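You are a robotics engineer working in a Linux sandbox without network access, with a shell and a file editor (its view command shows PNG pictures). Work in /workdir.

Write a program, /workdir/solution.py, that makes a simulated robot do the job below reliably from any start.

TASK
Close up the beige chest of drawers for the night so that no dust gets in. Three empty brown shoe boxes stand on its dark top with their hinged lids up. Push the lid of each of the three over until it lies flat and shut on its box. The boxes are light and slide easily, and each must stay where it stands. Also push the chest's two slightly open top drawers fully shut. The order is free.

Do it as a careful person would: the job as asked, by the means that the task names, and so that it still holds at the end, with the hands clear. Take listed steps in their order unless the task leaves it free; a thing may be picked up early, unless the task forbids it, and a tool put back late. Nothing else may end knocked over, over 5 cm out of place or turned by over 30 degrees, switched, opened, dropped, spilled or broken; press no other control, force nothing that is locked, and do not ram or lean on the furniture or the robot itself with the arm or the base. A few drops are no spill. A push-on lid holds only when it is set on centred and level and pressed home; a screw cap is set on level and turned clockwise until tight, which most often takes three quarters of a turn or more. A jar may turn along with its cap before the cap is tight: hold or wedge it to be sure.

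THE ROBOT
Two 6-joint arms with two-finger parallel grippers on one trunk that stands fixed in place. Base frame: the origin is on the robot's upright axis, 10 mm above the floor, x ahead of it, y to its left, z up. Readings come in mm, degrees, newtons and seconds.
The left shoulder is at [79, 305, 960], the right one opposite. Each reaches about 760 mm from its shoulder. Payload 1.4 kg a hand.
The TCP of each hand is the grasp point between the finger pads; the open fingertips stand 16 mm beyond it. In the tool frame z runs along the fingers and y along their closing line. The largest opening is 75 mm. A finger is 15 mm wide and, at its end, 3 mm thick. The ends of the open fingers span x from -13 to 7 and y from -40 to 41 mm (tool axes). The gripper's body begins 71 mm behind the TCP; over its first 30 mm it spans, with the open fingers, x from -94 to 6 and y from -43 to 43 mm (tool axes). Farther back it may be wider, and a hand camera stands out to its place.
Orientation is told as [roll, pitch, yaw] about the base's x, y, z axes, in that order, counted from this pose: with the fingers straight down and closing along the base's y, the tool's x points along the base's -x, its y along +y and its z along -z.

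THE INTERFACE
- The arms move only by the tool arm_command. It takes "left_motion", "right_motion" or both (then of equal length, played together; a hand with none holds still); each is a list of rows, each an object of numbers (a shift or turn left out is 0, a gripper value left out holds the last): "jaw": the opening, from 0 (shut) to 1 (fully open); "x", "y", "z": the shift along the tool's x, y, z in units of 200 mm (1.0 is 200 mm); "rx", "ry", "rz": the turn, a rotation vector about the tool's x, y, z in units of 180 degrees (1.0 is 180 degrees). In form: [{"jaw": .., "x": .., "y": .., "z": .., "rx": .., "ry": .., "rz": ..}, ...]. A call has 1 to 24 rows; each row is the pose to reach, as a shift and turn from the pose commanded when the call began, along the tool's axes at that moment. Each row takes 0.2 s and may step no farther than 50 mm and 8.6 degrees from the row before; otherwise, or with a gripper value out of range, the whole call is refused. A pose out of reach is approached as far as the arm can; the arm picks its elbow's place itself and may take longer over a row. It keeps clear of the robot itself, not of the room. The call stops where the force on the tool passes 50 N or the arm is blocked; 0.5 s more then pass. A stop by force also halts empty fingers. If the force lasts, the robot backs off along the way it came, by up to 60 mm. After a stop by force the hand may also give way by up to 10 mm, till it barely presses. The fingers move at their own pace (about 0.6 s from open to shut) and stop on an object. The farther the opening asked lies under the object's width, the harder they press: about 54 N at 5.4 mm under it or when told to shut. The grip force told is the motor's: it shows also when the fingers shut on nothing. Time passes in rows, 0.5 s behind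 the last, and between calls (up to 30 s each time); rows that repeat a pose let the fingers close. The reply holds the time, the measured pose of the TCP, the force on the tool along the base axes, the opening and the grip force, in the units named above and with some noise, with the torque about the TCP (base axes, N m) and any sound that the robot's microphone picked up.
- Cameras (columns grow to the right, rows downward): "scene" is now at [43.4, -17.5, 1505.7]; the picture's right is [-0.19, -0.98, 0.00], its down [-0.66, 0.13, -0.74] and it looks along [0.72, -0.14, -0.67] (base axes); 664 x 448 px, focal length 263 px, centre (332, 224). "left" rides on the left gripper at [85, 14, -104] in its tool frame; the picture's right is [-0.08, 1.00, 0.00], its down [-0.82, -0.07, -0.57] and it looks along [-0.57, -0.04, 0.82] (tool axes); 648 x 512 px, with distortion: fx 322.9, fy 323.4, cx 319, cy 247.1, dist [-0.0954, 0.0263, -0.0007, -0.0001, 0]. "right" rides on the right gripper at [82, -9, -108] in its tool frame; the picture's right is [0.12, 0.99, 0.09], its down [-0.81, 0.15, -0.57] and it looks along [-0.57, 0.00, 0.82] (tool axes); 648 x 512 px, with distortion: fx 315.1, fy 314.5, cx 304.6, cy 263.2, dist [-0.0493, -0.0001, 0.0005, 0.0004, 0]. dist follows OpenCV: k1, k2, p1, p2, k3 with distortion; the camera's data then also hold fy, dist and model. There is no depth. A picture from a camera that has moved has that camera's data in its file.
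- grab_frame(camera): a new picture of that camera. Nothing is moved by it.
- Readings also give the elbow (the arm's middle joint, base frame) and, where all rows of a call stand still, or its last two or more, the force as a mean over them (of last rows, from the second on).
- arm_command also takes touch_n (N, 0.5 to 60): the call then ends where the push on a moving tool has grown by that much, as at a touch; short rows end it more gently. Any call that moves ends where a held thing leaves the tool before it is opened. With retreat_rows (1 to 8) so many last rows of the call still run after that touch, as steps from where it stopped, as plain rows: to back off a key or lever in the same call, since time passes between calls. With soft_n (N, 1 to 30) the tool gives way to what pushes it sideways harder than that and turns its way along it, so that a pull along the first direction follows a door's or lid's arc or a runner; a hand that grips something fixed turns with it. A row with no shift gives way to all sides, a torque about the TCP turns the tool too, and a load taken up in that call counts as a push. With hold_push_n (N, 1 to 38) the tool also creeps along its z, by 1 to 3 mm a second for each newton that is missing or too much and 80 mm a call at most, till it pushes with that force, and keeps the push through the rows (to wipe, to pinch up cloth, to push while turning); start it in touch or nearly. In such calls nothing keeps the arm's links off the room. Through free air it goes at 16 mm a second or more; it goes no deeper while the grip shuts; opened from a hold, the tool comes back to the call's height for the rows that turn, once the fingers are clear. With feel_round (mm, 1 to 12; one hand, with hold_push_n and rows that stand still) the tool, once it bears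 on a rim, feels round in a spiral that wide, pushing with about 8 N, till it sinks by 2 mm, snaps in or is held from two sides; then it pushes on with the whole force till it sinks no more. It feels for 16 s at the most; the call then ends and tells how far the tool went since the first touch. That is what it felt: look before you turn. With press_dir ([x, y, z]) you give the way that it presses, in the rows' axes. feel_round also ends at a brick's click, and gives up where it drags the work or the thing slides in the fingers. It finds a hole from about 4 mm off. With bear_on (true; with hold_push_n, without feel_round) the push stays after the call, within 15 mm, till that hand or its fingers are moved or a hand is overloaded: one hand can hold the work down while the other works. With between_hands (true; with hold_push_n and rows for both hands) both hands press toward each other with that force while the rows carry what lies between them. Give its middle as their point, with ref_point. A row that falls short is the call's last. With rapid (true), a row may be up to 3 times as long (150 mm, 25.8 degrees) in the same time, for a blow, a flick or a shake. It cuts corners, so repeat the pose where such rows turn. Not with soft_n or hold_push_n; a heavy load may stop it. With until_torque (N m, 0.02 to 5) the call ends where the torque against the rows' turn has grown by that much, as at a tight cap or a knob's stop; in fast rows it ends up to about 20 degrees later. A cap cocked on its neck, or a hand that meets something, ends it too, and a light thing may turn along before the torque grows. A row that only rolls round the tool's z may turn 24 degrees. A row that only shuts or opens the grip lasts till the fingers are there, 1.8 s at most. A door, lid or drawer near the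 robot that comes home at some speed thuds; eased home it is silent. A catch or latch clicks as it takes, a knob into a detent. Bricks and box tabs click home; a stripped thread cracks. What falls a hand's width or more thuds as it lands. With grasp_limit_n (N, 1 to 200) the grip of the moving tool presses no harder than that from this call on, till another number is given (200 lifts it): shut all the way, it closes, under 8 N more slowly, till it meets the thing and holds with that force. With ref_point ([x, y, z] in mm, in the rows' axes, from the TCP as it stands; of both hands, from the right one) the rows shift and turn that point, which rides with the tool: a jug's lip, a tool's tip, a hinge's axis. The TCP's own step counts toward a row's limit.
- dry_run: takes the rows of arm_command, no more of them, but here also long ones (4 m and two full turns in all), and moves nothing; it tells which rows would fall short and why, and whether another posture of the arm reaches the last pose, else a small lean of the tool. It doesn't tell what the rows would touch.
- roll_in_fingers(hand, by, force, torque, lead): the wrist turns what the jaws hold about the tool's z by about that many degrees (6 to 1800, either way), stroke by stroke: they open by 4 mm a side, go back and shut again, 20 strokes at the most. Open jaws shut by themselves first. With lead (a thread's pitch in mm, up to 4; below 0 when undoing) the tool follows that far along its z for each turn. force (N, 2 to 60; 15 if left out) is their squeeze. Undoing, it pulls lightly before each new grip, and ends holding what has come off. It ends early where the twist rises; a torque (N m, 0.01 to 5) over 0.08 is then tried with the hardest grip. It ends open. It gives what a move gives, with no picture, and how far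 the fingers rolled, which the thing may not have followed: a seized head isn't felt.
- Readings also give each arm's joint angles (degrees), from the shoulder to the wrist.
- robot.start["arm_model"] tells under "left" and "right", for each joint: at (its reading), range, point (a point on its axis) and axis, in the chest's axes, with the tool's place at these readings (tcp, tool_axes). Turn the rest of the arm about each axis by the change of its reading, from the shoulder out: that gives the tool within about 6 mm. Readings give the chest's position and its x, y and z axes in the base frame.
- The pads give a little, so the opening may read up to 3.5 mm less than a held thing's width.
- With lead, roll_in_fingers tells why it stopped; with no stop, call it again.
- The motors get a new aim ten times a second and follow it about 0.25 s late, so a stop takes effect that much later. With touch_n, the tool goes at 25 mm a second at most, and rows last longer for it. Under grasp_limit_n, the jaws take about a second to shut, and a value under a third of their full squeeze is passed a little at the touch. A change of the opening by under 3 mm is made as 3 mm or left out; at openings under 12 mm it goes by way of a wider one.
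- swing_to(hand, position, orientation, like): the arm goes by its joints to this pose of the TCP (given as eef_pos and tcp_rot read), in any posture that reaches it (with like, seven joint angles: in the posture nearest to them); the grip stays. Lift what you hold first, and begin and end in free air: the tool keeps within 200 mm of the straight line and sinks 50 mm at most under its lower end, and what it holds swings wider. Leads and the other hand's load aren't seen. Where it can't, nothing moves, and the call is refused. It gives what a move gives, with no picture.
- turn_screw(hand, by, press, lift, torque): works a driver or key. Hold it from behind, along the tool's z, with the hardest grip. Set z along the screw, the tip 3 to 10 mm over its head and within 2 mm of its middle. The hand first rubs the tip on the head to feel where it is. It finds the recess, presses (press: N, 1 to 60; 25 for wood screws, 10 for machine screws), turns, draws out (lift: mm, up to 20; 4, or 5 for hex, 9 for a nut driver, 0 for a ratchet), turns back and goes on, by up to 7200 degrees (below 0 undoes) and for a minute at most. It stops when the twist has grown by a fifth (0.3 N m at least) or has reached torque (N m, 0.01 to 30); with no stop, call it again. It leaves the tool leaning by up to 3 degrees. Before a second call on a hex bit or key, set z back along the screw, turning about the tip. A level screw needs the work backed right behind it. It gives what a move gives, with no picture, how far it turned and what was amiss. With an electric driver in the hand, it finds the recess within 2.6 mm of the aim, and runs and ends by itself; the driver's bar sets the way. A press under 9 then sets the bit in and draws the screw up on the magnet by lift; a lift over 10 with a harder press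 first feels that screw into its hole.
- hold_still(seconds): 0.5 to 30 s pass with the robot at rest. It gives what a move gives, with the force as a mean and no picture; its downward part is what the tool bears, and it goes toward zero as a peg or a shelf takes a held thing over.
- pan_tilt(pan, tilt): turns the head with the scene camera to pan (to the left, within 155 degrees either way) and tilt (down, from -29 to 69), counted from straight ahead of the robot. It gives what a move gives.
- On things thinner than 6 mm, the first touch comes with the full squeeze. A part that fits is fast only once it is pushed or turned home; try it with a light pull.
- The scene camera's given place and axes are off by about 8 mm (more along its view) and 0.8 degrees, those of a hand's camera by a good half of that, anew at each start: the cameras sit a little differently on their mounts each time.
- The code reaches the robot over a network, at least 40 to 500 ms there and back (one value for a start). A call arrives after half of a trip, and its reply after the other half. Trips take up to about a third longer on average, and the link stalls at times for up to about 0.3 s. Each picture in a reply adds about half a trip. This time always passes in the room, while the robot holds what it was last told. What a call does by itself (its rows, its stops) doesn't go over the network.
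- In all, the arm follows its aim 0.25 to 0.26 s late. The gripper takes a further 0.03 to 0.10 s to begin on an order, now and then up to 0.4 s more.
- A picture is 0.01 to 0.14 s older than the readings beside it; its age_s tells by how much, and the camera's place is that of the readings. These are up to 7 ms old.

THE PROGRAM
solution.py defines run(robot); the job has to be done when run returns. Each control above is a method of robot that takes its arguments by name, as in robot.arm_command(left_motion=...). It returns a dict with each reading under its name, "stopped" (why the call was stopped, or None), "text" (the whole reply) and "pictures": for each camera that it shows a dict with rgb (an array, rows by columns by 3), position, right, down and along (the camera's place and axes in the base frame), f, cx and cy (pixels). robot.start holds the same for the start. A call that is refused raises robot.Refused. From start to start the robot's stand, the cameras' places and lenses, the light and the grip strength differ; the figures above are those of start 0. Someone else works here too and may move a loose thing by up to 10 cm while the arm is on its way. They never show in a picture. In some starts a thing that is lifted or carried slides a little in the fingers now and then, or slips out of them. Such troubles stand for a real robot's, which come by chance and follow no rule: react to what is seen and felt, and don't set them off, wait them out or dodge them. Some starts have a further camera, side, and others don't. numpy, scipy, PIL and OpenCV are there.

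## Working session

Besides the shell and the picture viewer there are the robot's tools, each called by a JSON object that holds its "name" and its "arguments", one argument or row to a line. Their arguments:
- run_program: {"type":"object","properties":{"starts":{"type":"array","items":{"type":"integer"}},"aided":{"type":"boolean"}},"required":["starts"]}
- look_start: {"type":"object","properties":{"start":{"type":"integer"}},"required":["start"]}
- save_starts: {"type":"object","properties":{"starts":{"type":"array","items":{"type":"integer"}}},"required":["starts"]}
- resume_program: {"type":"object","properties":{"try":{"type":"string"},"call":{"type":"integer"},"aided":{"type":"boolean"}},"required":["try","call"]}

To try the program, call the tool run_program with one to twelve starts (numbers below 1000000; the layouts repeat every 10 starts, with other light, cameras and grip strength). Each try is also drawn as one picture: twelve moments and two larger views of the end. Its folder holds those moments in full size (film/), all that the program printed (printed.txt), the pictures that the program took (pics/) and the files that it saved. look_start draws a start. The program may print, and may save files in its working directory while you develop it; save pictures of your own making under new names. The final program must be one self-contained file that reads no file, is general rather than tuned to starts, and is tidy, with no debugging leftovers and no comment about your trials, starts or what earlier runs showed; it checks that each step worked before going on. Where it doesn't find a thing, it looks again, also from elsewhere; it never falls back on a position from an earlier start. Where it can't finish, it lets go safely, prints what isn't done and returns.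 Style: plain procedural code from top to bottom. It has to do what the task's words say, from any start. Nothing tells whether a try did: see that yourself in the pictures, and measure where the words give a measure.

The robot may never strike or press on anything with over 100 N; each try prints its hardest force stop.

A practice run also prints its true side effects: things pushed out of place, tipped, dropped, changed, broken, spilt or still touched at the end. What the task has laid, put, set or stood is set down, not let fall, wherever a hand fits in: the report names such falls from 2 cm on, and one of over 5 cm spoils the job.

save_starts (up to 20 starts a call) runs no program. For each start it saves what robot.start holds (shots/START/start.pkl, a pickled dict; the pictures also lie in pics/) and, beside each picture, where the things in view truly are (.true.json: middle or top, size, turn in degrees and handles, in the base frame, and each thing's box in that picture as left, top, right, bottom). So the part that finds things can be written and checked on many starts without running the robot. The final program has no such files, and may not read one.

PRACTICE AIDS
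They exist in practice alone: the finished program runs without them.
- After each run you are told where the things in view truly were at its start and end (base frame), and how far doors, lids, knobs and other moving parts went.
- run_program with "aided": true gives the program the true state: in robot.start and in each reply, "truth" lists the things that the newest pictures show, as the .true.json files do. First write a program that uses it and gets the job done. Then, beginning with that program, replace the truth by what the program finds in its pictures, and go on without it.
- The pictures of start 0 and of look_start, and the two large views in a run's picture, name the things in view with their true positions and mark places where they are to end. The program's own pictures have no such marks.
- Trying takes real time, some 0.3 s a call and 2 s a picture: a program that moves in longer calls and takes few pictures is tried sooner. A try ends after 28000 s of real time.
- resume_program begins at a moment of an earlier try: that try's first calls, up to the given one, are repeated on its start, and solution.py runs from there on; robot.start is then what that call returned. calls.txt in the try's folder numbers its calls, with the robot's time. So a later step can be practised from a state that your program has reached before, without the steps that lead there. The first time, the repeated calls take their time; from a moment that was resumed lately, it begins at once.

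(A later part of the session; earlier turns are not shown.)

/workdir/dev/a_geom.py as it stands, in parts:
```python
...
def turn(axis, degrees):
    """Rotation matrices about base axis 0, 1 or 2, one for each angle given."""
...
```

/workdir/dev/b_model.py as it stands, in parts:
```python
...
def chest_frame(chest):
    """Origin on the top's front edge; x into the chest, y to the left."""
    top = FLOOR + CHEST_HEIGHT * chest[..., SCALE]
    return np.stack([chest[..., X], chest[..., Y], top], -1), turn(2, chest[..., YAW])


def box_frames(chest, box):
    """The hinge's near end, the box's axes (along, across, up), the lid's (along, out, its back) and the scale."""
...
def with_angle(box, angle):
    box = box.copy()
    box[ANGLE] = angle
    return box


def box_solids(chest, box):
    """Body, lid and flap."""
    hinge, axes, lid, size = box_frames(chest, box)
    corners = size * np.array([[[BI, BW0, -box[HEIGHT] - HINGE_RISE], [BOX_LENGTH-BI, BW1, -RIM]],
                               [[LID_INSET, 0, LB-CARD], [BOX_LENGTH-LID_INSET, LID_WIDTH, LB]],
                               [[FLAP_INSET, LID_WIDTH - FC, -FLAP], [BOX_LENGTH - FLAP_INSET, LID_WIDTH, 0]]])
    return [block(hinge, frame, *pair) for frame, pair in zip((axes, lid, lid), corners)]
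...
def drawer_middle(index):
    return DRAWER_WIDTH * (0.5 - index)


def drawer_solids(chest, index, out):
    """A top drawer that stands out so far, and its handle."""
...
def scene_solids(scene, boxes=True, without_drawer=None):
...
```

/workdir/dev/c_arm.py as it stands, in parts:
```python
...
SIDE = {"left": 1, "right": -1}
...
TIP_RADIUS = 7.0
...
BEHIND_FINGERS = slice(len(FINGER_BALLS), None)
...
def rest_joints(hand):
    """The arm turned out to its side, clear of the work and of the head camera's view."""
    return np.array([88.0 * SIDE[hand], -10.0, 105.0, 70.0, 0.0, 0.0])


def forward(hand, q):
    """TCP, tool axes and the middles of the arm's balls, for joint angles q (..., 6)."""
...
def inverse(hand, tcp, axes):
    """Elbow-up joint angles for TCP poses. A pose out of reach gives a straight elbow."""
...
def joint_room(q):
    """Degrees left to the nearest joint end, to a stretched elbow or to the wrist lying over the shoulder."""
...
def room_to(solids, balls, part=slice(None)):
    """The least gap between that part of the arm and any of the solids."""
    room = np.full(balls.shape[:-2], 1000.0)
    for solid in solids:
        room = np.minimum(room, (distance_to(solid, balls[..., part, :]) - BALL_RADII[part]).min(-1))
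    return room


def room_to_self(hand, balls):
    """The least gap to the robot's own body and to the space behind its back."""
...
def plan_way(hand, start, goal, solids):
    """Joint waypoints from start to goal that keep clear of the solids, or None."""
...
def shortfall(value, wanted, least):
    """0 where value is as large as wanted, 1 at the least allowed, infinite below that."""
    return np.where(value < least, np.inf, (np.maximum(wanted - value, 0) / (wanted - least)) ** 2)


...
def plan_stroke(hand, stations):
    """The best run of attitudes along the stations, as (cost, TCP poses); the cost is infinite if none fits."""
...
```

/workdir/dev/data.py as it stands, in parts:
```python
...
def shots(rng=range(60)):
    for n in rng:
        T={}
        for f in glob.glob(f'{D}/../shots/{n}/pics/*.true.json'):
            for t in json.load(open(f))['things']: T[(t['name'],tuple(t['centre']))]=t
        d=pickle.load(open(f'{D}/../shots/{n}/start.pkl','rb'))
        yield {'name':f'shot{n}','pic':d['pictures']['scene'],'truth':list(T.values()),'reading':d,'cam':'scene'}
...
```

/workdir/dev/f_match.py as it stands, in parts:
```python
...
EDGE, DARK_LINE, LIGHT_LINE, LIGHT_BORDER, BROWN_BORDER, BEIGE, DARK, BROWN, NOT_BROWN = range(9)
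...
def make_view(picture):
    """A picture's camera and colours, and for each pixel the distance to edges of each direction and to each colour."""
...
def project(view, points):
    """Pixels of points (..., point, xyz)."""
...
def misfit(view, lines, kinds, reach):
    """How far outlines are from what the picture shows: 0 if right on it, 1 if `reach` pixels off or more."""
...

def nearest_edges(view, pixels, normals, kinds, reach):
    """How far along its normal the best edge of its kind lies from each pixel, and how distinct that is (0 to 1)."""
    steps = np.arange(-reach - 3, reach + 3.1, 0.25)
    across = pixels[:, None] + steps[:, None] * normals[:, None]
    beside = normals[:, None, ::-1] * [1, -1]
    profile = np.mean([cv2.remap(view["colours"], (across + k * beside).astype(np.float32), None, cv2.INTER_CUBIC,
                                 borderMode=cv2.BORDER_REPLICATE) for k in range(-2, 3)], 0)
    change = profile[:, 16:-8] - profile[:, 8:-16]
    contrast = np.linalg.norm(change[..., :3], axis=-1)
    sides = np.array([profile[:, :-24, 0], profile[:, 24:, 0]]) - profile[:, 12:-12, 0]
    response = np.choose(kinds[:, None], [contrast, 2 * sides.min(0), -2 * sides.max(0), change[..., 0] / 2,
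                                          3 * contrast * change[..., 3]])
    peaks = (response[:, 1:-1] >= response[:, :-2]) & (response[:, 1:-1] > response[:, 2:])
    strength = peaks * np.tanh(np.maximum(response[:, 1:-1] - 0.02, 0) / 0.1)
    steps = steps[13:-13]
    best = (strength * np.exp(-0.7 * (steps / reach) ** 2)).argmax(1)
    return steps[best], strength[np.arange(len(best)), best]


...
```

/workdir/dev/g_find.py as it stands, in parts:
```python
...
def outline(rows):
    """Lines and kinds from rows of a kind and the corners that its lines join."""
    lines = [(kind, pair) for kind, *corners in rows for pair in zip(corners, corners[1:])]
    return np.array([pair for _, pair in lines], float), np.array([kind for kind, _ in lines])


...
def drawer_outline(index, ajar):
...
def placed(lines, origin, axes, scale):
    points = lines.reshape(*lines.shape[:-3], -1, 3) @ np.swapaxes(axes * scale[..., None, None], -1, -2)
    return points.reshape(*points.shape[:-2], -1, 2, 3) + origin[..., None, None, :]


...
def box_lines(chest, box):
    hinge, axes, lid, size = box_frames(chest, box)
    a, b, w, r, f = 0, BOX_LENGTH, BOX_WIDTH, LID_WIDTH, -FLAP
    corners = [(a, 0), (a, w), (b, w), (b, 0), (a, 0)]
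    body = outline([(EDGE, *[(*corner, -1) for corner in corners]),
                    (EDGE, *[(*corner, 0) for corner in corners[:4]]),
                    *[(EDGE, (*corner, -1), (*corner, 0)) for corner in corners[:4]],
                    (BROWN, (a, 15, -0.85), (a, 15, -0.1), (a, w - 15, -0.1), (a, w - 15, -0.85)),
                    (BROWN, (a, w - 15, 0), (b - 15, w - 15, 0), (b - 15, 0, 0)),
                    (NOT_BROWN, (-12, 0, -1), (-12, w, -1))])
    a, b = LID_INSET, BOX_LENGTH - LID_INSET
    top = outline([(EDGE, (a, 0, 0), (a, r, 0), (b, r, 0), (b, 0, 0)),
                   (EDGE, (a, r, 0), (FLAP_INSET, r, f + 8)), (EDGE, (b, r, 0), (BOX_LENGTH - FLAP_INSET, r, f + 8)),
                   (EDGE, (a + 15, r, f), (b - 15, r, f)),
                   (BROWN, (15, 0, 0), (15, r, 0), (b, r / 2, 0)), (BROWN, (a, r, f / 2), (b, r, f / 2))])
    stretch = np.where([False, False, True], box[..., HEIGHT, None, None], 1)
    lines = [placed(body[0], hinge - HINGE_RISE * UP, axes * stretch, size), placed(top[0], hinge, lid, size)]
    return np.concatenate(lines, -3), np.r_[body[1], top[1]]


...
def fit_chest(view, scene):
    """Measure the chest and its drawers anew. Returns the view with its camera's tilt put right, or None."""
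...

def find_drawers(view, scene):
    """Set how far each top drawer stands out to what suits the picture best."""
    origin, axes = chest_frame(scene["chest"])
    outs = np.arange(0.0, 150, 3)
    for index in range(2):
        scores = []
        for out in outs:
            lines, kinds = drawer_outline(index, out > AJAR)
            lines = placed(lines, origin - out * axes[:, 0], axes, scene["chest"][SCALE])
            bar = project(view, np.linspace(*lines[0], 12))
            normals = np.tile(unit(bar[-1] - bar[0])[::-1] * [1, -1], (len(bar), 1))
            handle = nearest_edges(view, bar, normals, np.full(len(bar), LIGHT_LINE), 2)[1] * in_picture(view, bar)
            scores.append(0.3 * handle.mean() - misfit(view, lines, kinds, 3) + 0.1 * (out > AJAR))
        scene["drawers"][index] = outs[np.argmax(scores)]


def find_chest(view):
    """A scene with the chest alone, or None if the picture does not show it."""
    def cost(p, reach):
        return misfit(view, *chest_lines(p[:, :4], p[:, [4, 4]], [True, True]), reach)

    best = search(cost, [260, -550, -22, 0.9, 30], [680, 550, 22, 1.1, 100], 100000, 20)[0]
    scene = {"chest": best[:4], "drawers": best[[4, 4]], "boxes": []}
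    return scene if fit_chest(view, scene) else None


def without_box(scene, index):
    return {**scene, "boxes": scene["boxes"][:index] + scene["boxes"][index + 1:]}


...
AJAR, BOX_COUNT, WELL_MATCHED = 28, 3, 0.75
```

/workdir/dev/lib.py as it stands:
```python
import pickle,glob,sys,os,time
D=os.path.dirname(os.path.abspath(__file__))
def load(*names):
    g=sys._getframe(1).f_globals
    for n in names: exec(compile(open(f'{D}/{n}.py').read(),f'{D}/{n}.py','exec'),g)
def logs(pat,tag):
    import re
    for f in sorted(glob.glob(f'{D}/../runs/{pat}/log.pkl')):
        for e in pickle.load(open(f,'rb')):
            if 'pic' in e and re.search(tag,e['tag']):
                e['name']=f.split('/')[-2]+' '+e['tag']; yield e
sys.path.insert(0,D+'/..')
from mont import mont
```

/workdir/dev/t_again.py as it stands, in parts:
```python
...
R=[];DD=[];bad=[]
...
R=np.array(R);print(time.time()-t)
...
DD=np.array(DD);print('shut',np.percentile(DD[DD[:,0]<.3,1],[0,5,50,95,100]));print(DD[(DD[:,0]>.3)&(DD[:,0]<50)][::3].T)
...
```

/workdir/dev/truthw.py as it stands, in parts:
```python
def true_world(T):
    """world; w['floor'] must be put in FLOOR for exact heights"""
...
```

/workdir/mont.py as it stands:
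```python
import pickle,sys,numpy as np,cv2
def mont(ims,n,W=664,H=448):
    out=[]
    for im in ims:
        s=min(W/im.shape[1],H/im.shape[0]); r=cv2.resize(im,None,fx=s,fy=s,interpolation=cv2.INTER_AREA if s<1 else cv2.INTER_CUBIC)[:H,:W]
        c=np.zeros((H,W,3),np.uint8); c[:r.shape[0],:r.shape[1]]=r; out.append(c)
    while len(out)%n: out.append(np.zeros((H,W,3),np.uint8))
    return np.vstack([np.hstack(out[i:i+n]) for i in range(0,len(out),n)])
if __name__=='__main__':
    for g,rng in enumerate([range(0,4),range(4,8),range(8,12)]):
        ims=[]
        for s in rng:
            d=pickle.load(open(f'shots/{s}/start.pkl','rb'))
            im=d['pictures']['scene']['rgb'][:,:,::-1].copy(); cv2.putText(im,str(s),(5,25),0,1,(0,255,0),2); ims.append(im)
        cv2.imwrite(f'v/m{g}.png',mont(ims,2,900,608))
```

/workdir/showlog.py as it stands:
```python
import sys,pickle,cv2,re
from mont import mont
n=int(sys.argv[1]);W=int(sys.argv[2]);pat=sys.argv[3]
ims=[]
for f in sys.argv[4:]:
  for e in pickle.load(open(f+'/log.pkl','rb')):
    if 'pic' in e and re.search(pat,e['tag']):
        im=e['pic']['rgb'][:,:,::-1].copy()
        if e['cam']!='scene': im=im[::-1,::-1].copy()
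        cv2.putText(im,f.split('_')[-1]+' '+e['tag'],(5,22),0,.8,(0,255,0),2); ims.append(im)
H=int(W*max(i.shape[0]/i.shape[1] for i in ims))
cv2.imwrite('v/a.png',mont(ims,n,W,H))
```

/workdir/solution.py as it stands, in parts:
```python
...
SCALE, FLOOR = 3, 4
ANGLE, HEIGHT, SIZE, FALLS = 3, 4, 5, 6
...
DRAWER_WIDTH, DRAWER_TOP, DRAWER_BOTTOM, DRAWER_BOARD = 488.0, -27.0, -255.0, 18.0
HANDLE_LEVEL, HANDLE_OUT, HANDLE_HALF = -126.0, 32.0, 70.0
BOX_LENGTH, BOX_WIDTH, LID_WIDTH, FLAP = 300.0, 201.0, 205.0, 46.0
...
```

View /workdir/v/a.png

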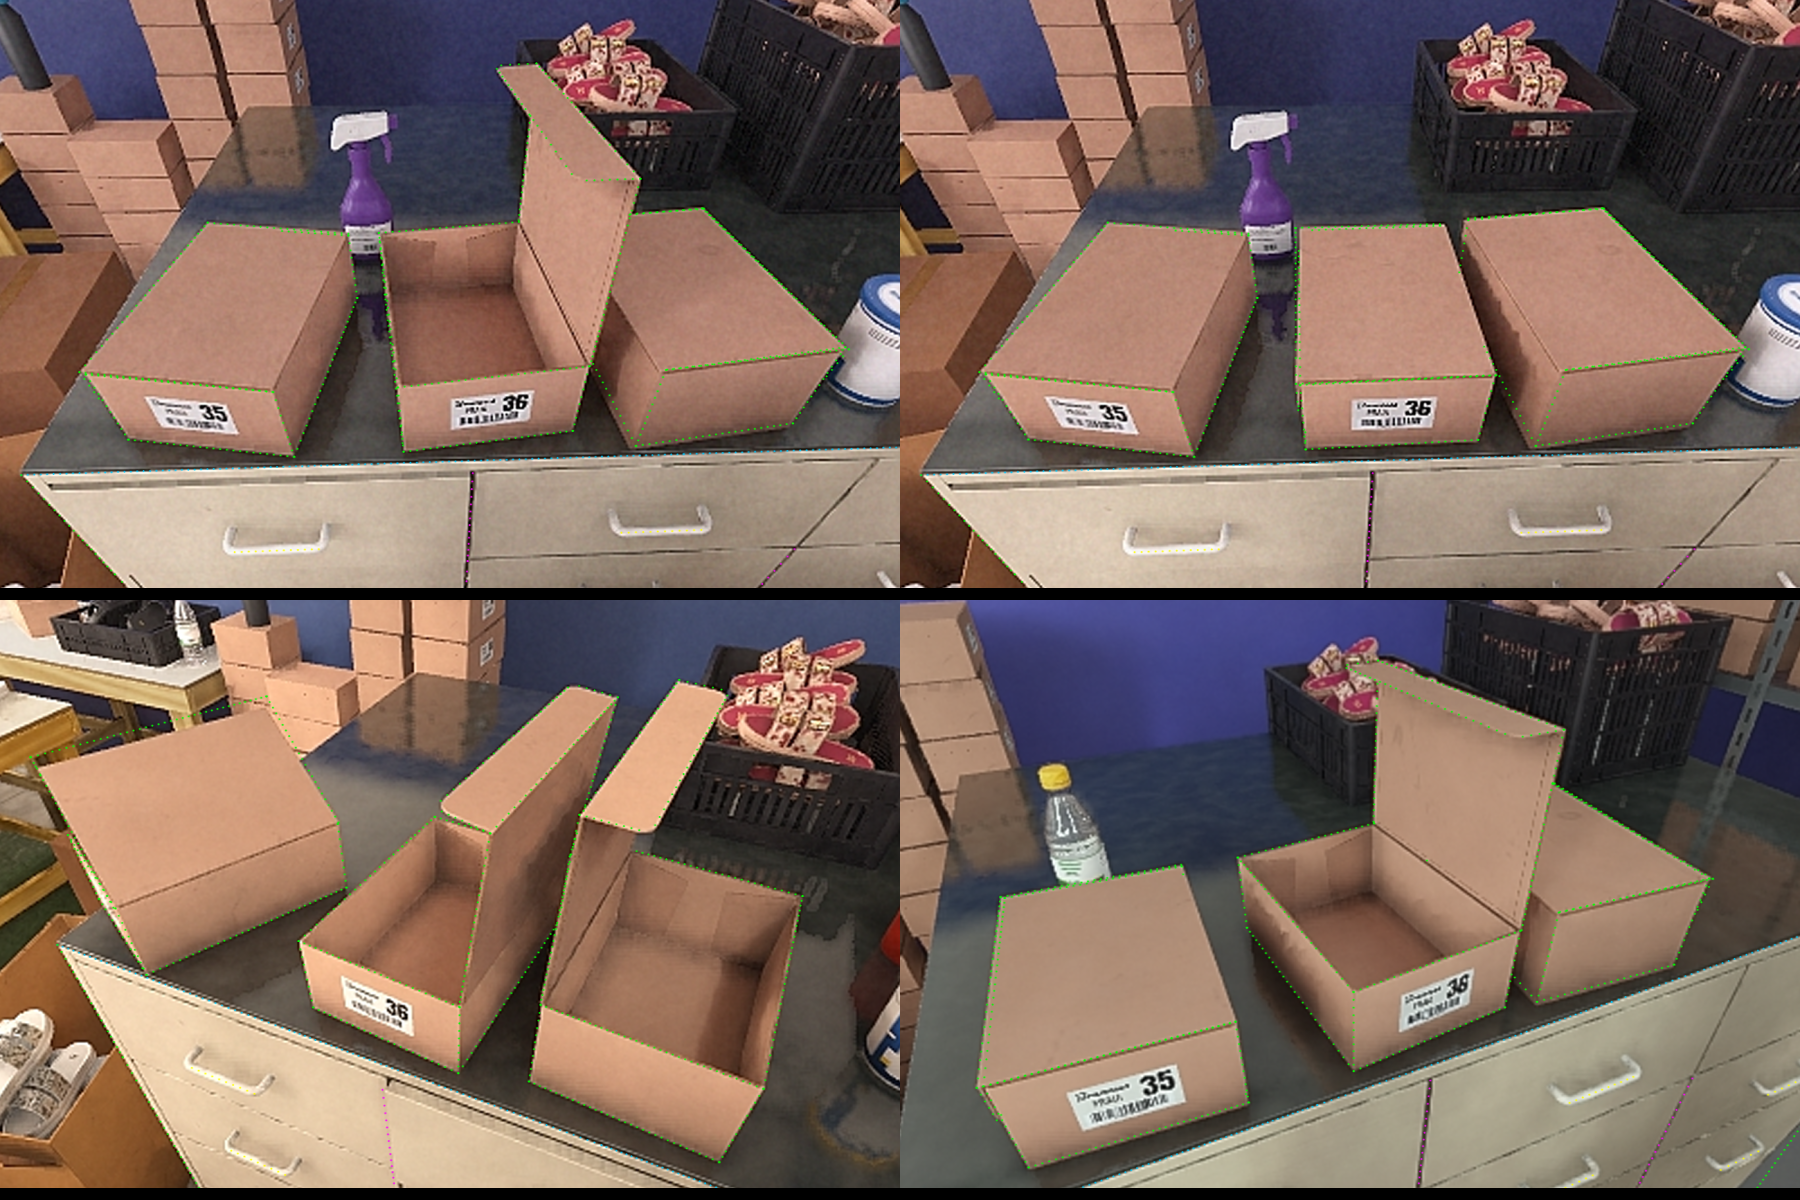

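```bash
cd /workdir/dev; python - <<'E'
s=open('g_find.py').read()
a=s.index("def find_drawers");b=s.index("def find_chest")
s=s[:a]+'''def find_drawers(view, scene):
    """Set roughly how far each drawer stands out, by the dark gap under the rail and by its handle."""
    origin, axes = chest_frame(scene["chest"])
    scale = scene["chest"][SCALE]
    for index in range(2):
        lights = []
        for level in (DRAWER_TOP / 2, DRAWER_TOP - 14):
            strip = np.linspace([0, -180, level], [0, 180, level], 30) + [0, drawer_middle(index), 0]
            lights.append(np.median(colours_at(view, project(view, origin + scale * strip @ axes.T)[None])[..., 0]))
        ajar = lights[0] - lights[1] > 0.35
        outs = np.arange(AJAR - 8.0, 150, 2) if ajar else np.arange(0.0, AJAR + 8, 2)
        lines, kinds = drawer_outline(index, ajar)
        costs = misfit(view, placed(lines, origin - outs[:, None] * axes[:, 0], axes, scale), kinds, 4)
        scene["drawers"][index] = outs[costs.argmin()]


'''+s[b:]
s=s.replace("""    top = outline([(EDGE, (a, 0, 0), (a, r, 0), (b, r, 0), (b, 0, 0)),
""","""    top = outline([(EDGE, (a, 0, 0), (a, r, 0), (b, r, 0), (b, 0, 0)), (DARK_LINE, (a, 0, -1), (b, 0, -1)),
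""")
open('g_find.py','w').write(s)
s=open('f_match.py').read()
s=s.replace("def nearest_edges",'''def colours_at(view, pixels):
    return cv2.remap(view["colours"], pixels.astype(np.float32), None, cv2.INTER_CUBIC, borderMode=cv2.BORDER_REPLICATE)


def nearest_edges''')
a=s.index("    profile = np.mean");b=s.index("    change = profile")
s=s[:a]+"    profile = np.mean([colours_at(view, across + k * beside) for k in range(-2, 3)], 0)\n"+s[b:]
open('f_match.py','w').write(s)
E
export OMP_NUM_THREADS=1 OPENBLAS_NUM_THREADS=1; python t_again.py '010*' '^(aimed|d0|d1|l0|l1|l2)$'; cd ..; python showlog.py 2 800 '^lmid' runs/010_start{0,7,11,6}
```

```text
010_start0 l2 2 True -0.0 [ 5.09 -7.67  0.06 -1.01] 64 -10 95
010_start0 l1 2 True -0.0 [ 4.9  -7.06  0.1  -0.89] 82 9 111
010_start11 l0 0 True 29.9 [-0.52  2.76  0.32  7.87] 0 69 38
1.47092866897583
-1 2 45
[[  0.    -2.38  -7.67  -0.47  -1.01  64.    22.     0.93   0.68]
 [  0.    -1.89  -3.48  -0.25  -0.69  81.    29.     0.95   0.68]
 [  0.    -0.45   0.23   0.29   0.24 109.    71.     0.98   0.76]
 [ -0.     4.15   1.62   0.84   1.23 134.6  118.4    1.     0.87]
 [  0.     5.09   4.2    0.87   1.39 137.   146.     1.     0.88]]
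2 50 3
[[ 29.9   -0.52   2.76   0.1    0.79   0.   -69.     0.     0.87]
 [ 29.9   -0.47   2.76   0.1    0.8   10.7  -58.9    0.1    0.87]
 [ 29.9    0.03   2.77   0.12   0.85 107.    32.     0.97   0.88]
 [ 29.9    0.13   2.78   0.3    7.17 108.8   39.2    0.97   0.89]
 [ 29.9    0.15   2.78   0.32   7.87 109.    40.     0.98   0.9 ]]
50 130 72
[[ 79.9   -1.7   -1.7   -0.23  -0.34  70.    21.     0.86   0.82]
 [ 80.1   -1.31  -1.21  -0.05  -0.22  84.7   39.1    0.9    0.83]
 [ 90.7   -0.35   0.05   0.01   0.49 142.    58.5    0.97   0.92]
 [101.8    0.81   0.82   0.16   0.97 172.45  85.     1.     0.99]
 [108.     1.74   1.57   0.44   1.02 177.    92.     1.     0.99]]
shut [-1.05 -0.91  0.84 70.11 78.83]
[[ 6.7   6.7   1.3  15.6   1.3   8.5   6.4   8.5   4.5   4.5 ]
 [68.44  6.92  1.12 15.07  1.33  8.43  6.34  8.3   5.02  4.78]]
```

View /workdir/v/a.png

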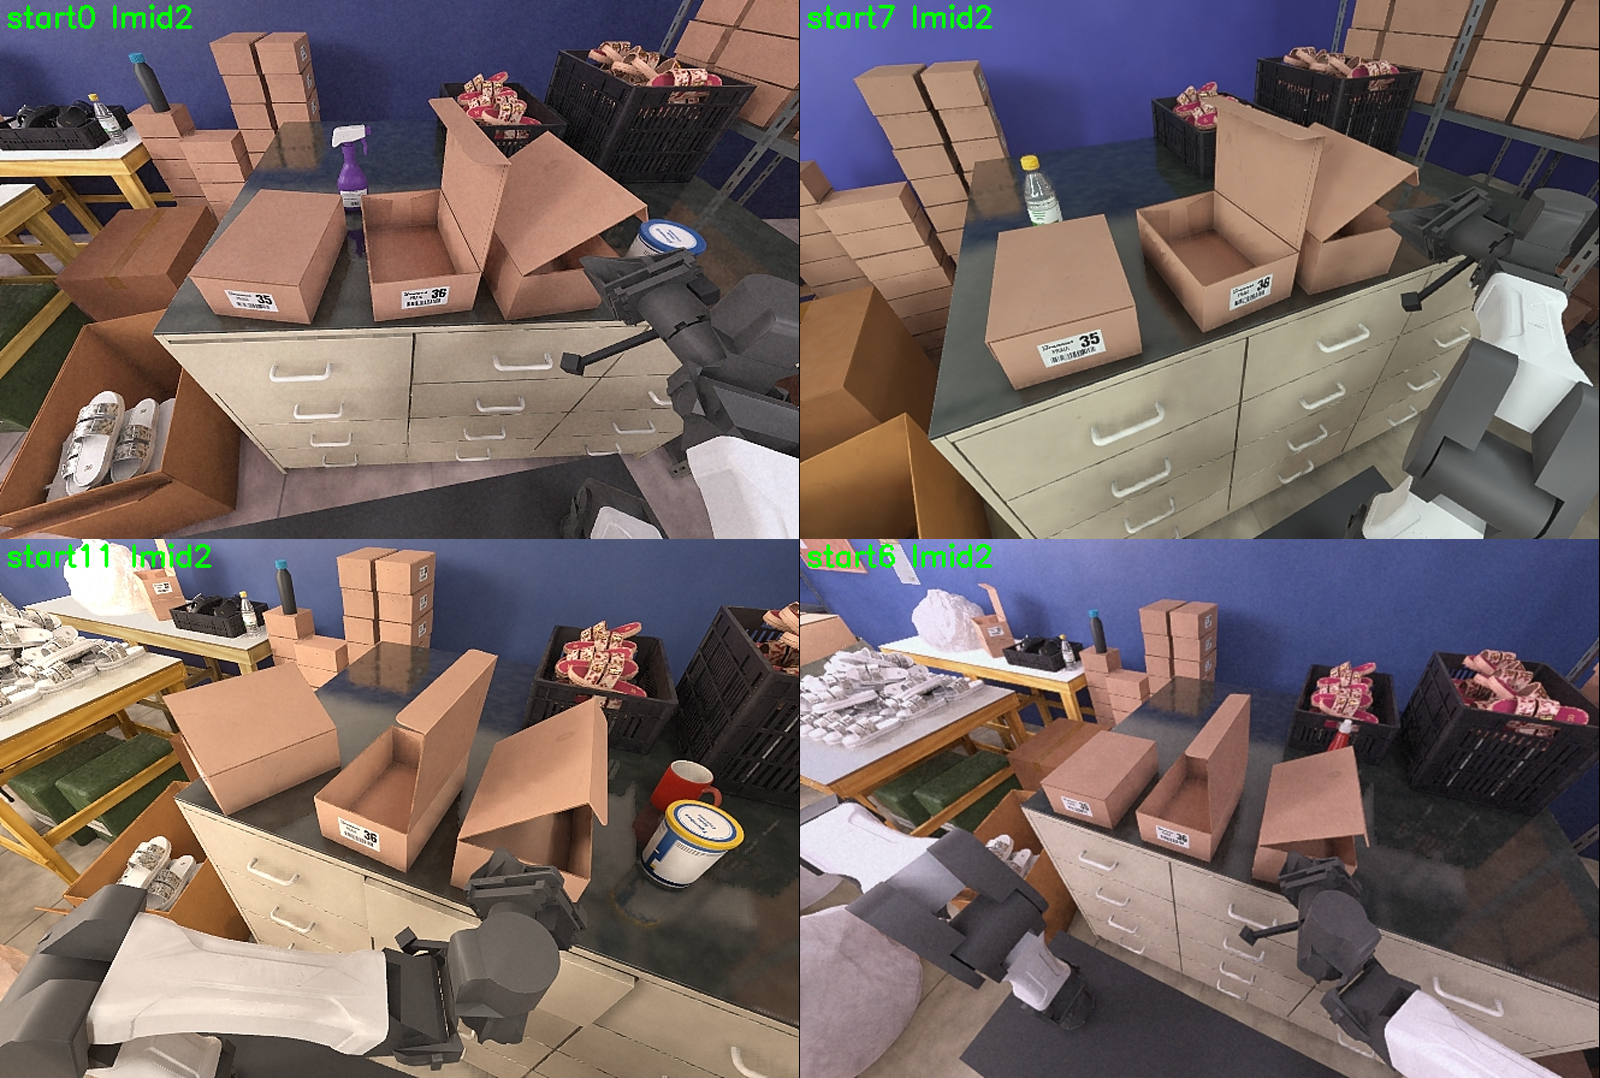

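```bash
cd /workdir/dev; cat > t_dr.py <<'E'
from lib import *
load('a_geom','b_model','c_arm','f_match','g_find','truthw','draw','data')
bad=[];R=[]
for e in logs(sys.argv[1],sys.argv[2]):
    w=true_world(e['truth']);view=make_view(e['pic'])
    if e['tag']=='aimed': sc=find_chest(view);v=fit_chest(view,sc)
    find_drawers({**view,'axes':v['axes']},sc);d0=sc['drawers'].copy();v=fit_chest(view,sc)
    R.append([*(d0-w['drawers']),*(sc['drawers']-w['drawers']),sc['devc']])
    if abs(sc['drawers']-w['drawers']).max()>3: print(e['name'],w['drawers'],d0,sc['drawers'])
print(np.percentile(R,[0,5,50,95,100],axis=0))
E
python t_dr.py '010*' '^(aimed|d0|d1|l0|l1|l2)$'; grep -n "find_drawers" t_again.py
```

```text
010_start0 d1 [ 6.7 -0. ] [12. 24.] [ 7.13 20.35]
010_start0 l0 [ 6.7 -0. ] [12. 24.] [ 7.18 19.2 ]
010_start0 l2 [ 6.7 -0. ] [12. 24.] [ 6.96 20.25]
010_start0 l1 [ 6.7 -0. ] [ 0. 24.] [ 7.02 20.06]
010_start9 d1 [ 4.5 -0. ] [ 0. 28.] [ 4.88 16.13]
010_start9 l1 [ 4.5 -0. ] [ 0. 28.] [ 4.73 16.46]
[[-8.5  -6.4  -0.96 -1.04  0.97]
 [-8.5  -6.4  -0.87 -0.54  0.97]
 [ 4.    2.25  0.37  0.09  0.99]
 [ 6.   24.    1.45 19.76  1.  ]
 [ 6.   28.    1.57 20.35  1.  ]]
7:        sc=find_chest(view);v=fit_chest(view,sc);find_drawers(v,sc);v=fit_chest(view,sc);assert find_boxes(v,sc)
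9:    find_drawers(v,sc);v=fit_chest(view,sc)
```

```bash
cd /workdir/dev; python - <<'E'
s=open('g_find.py').read()
a=s.index("def find_drawers");b=s.index("def find_chest")
s=s[:a]+'''def find_drawers(view, scene):
    """Set roughly how far each drawer stands out: by the dark gap behind its front, or else by its white handle."""
    origin, axes = chest_frame(scene["chest"])

    def light(index, outs, behind, level, half_length):
        strip = np.linspace([behind, -half_length, level], [behind, half_length, level], 30)
        strip = origin + scene["chest"][SCALE] * (strip + [0, drawer_middle(index), 0]) @ axes.T
        return np.median(colours_at(view, project(view, strip - outs[:, None, None] * axes[:, 0]))[..., 0], 1)

    for index in range(2):
        outs = np.arange(AJAR, 200.0)
        rail = light(index, np.zeros(1), 0, DRAWER_TOP / 2, 180)
        gap = light(index, outs, DRAWER_BOARD, DRAWER_TOP, 180) < rail - 0.3
        if gap[0]:
            scene["drawers"][index] = outs[gap.argmin()]
        else:
            scene["drawers"][index] = light(index, np.arange(AJAR + 8.0), -HANDLE_OUT, HANDLE_LEVEL, 45).argmax()


'''+s[b:]
open('g_find.py','w').write(s)
s=open('t_again.py').read()
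s=s.replace("    find_drawers(v,sc);v=fit_chest(view,sc)\n    DD","    find_drawers({**view,'axes':v['axes']},sc);v=fit_chest(view,sc)\n    DD")
open('t_again.py','w').write(s)
E
python t_dr.py '010*' '^(aimed|d0|d1|l0|l1|l2)$'
```

```text
[[-0.7  -0.4  -0.93 -1.08  0.97]
 [-0.5  -0.4  -0.9  -0.98  0.98]
 [ 0.65  0.    0.37  0.01  0.99]
 [ 1.46  1.46  1.42  0.52  1.  ]
 [ 1.9   1.6   1.58  0.56  1.  ]]
```

```bash
cd /workdir/dev; cp d_plan.py d_plan_old.py; cat > d_plan.py <<'E'
# ---------------------------------------------------------------- planning the pushes
#
# A hinge can be stiffer than the light box's hold on the top, so a push from one side would slide the box.
# Instead the lid's edge is taken loosely between the fingers, as in a fork, and pushed over by rolling the
# hand round the hinge. Once the lid is low, a fingertip presses it shut from above.

FORK_RADIUS, FORK_DEPTH, FORK_CLEAR, FORK_END = 110.0, 45.0, -35.0, 24.0
FORK_MIDDLE = np.array([-16.0, 0.0, 16.0 - FORK_DEPTH])
FORK_BREADTH = 40.0


def fork_pose(chest, box, depth, slant, lead=0.0, radius=FORK_RADIUS, behind=0.0):
    """The hand with its fingers in the lid's plane and `depth` past its near edge.

    The fingers point towards the hinge by `slant`, and the hand is rolled ahead of the lid by `lead`.
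    """
    hinge, _, lid, _ = box_frames(chest, box)
    along, outward, _ = (lid @ turn(0, -lead) @ turn(2, -slant)).T
    tool = np.stack([-outward, np.cross(outward, along), along], 1)
    return hinge + lid @ [depth - FORK_DEPTH, radius, behind - CARD / 2] - tool @ FORK_MIDDLE, tool


def poses_cost(hand, poses, solids):
    """How cramped the worst of these poses is; infinite if one is not feasible."""
    q = inverse(hand, *map(np.array, zip(*poses)))
    balls = forward(hand, q)[2]
    return np.max(shortfall(joint_room(q), 25, 3) + shortfall(room_to_self(hand, balls), 35, 8)
                  + shortfall(room_to(solids, balls, BEHIND_FINGERS), 25, 3))


def plan_fork(scene, index):
    """The feasible ways to tip a lid over, best first: hand, slant and a pose from which its camera sees the box."""
    chest, box = scene["chest"], scene["boxes"][index]
    others, everything = scene_solids(without_box(scene, index)), scene_solids(scene)
    steps = [(box[ANGLE], FORK_CLEAR, 0), (box[ANGLE], FORK_DEPTH, 0), (FORK_END, FORK_CLEAR, 0)]
    steps += [(angle, FORK_DEPTH, 8) for angle in np.linspace(box[ANGLE], FORK_END, 5)]
    plans = []
    for hand, slant in itertools.product(SIDE, (0, 10, -10, 20, -20)):
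        poses = [fork_pose(chest, with_angle(box, angle), depth, slant, lead) for angle, depth, lead in steps]
        cost = poses_cost(hand, poses, others) + abs(slant) / 100
        for view_slant, depth, radius in itertools.product((20, 30, 10, 0, -10), (-65, -45), (80, 110)):
            viewpoint = fork_pose(chest, box, depth, view_slant, radius=radius)
            poor_view = abs(view_slant - 20) / 50 + (radius - 80) / 200 + (depth + 65) / 200
            plans.append((cost + poses_cost(hand, [viewpoint], everything) + poor_view, hand, slant, viewpoint))
            DEVP[id(viewpoint)] = (round(cost, 2), round(plans[-1][0], 2), view_slant, depth, radius)
    return [plan[1:] for plan in sorted(plans, key=lambda plan: plan[0]) if np.isfinite(plan[0])]
DEVP={}


def press_stations(scene, index, depth):
    """The fingertip's way straight down on a low lid, `depth` from its near end."""
    chest, box = scene["chest"], scene["boxes"][index]
    hinge, axes, _, size = box_frames(chest, box)
    others = [solid for other in without_box(scene, index)["boxes"] for solid in box_solids(chest, other)]
    across, start = 0.76 * LID_WIDTH * size, max(box[ANGLE], 0)
    return [{"tip": hinge + axes @ [depth, across, across * np.tan(np.radians(angle)) + TIP_RADIUS + above],
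             "avoid": scene_solids(scene, boxes=False), "near": others + box_solids(chest, with_angle(box, angle))}
            for angle, above in ((start, 45), (start, 1), (start / 2, 1), (0, 1))]


def drawer_stations(scene, index, aside):
    """The fingertip's way to push a drawer shut, above its handle and so far aside from its middle."""
    chest, out = scene["chest"], scene["drawers"][index]
    origin, axes = chest_frame(chest)
    spot = origin + axes @ [0, drawer_middle(index) + aside, -80] * chest[SCALE]
    body, *avoid = scene_solids(scene, without_drawer=index)
    return [{"tip": spot - axes[:, 0] * (ahead + TIP_RADIUS), "avoid": avoid, "push": axes[:, 0],
             "near": [body] + drawer_solids(chest, index, min(ahead, out))} for ahead in (out + 35, out, out / 2, 0)]


E
cat > t_plan.py <<'E'
from lib import *
load('a_geom','b_model','c_arm','f_match','g_find','d_plan','truthw','draw','data')
for e in shots(range(int(sys.argv[1]),int(sys.argv[2]))):
    w=true_world(e['truth']);FLOOR=w['floor'];t=time.time()
    out=f"{e['name']} {w['chest'].round(1)}"
    for i in range(2):
        c=sorted([(*plan_stroke(h,drawer_stations(w,i,a)),h,a) for h in SIDE for a in (0,-110,110,-180,180)],key=lambda x:x[0]+abs(x[3])/400)
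        for k,(cost,P,h,a) in enumerate(c):
            if P and plan_way(h,rest_joints(h),inverse(h,*P[0]),scene_solids(w)): break
        out+=f' D{i} {h[0]} {a} {cost:.1f} #{k}'
        w['drawers'][i]=0
    for i in (0,2,1):
        pl=plan_fork(w,i)
        for k,(h,sl,vp) in enumerate(pl[:5]):
            if plan_way(h,rest_joints(h),inverse(h,*vp),scene_solids(w)): break
        else: out+=f'\n  L{i} NONE {len(pl)}';w['boxes'][i][3]=0;continue
        out+=f'\n  L{i} {h[0]} {sl} {np.array(DEVP[id(vp)])} #{k}'
        w['boxes'][i][3]=FORK_END
        out+=' press '+str(np.array([plan_stroke(h,press_stations(w,i,d))[0] for d in (140,100,60)]))
        w['boxes'][i][3]=0
    print(out,round(time.time()-t))
E
export OMP_NUM_THREADS=1 OPENBLAS_NUM_THREADS=1; python t_plan.py 0 10
```

```text
shot0 [404.4 -97.1  -6.8   1. ] D0 l -110 1.4 #0 D1 r -180 2.0 #0
  L0 l 0 [  0.   0.  20. -65.  80.] #0 press [1.09 0.12 0.  ]
  L2 r 0 [  0.21   0.45  20.   -45.    80.  ] #0 press [0.33 0.01 0.  ]
  L1 r 0 [  0.     0.02  20.   -65.    80.  ] #0 press [0.74 0.13 0.01] 4
shot1 [420.9 207.5  -6.8   1. ] D0 l 0 1.1 #0 D1 l 110 3.0 #0
  L0 l 0 [  0.   0.  20. -65.  80.] #0 press [0.83 0.12 0.  ]
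  L2 l -10 [  0.47   0.47  20.   -65.    80.  ] #0 press [3.21 0.56 0.09]
  L1 l 0 [  0.01   0.01  20.   -65.    80.  ] #0 press [0.27 0.01 0.  ] 3
shot2 [361.8 254.6   2.4   1. ] D0 l 110 1.7 #0 D1 r -110 4.2 #0
  L0 l 0 [  0.08   0.22  20.   -45.    80.  ] #0 press [0.27 0.01 0.  ]
  L2 l -10 [  0.65   0.65  20.   -65.    80.  ] #0 press [0.95 0.23 0.  ]
  L1 r -10 [  0.1   0.1  20.  -65.   80. ] #0 press [ inf  inf 4.71] 3
shot3 [367.9 240.4  -3.4   1. ] D0 l 110 1.7 #0 D1 l 0 5.2 #0
  L0 l 0 [  0.13   0.32  20.   -45.    80.  ] #0 press [0.27 0.02 0.  ]
  L2 l -10 [  0.49   0.49  20.   -65.    80.  ] #0 press [1.07 0.23 0.01]
  L1 l 0 [  0.34   0.34  20.   -65.    80.  ] #0 press [0.14 0.   0.  ] 3
shot4 [462.  221.1  -5.6   1. ] D0 l 0 0.8 #0 D1 l 0 2.0 #0
  L0 l 0 [  0.   0.  20. -65.  80.] #0 press [1.78 0.3  0.  ]
  L2 l -10 [  0.26   0.26  20.   -65.    80.  ] #0 press [ inf 0.98 0.1 ]
  L1 l 0 [  0.   0.  20. -65.  80.] #0 press [0.57 0.06 0.  ] 3
shot5 [408.5 214.4  -3.1   0.9] D0 l 110 1.1 #0 D1 l 110 3.9 #0
  L0 l 0 [  0.   0.  20. -65.  80.] #0 press [0.27 0.01 0.  ]
  L2 l -10 [  0.17   0.17  20.   -65.    80.  ] #0 press [1.21 0.29 0.03]
  L1 l 10 [  0.17   0.17  20.   -65.    80.  ] #0 press [0.17 0.   0.  ] 3
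shot6 [392.1 275.6   1.8   0.9] D0 l 110 1.4 #0 D1 r -110 4.0 #0
  L0 l 0 [  0.   0.  20. -65.  80.] #0 press [0.23 0.01 0.  ]
  L2 r -10 [  0.15   0.15  20.   -65.    80.  ] #0 press [4.16 0.14 0.  ]
  L1 l 20 [  0.26   0.26  20.   -65.    80.  ] #0 press [0.07 0.   0.  ] 4
shot7 [ 409.2 -313.6   -1.6    1. ] D0 l 0 0.9 #0 D1 r 0 1.0 #0
  L0 r 0 [  0.02   0.02  20.   -65.    80.  ] #0 press [ inf 1.78 0.23]
  L2 r -10 [  0.12   0.12  20.   -65.    80.  ] #0 press [ inf 1.61 0.23]
  L1 r 0 [  0.01   0.01  20.   -65.    80.  ] #0 press [1.07 0.22 0.  ] 3
shot8 [492.3  -6.4  -0.9   0.9] D0 r -110 0.8 #0 D1 r 110 1.1 #2
  L0 l 0 [  0.   0.  20. -65.  80.] #0 press [1.12 0.12 0.  ]
  L2 r 0 [  0.04   0.04  20.   -65.    80.  ] #0 press [1.67 0.13 0.  ]
  L1 l 0 [  0.   0.  20. -65.  80.] #0 press [6.48 1.19 0.09] 9
shot9 [412.2  25.7   0.5   1. ] D0 l 180 2.7 #0 D1 r 110 3.1 #0
  L0 l 0 [  0.1   0.1  20.  -65.   80. ] #0 press [0.13 0.   0.  ]
  L2 r 0 [  0.15   0.15  20.   -65.    80.  ] #0 press [0.51 0.01 0.  ]
  L1 r 0 [  0.   0.  20. -65.  80.] #0 press [1.52 0.33 0.02] 3
```

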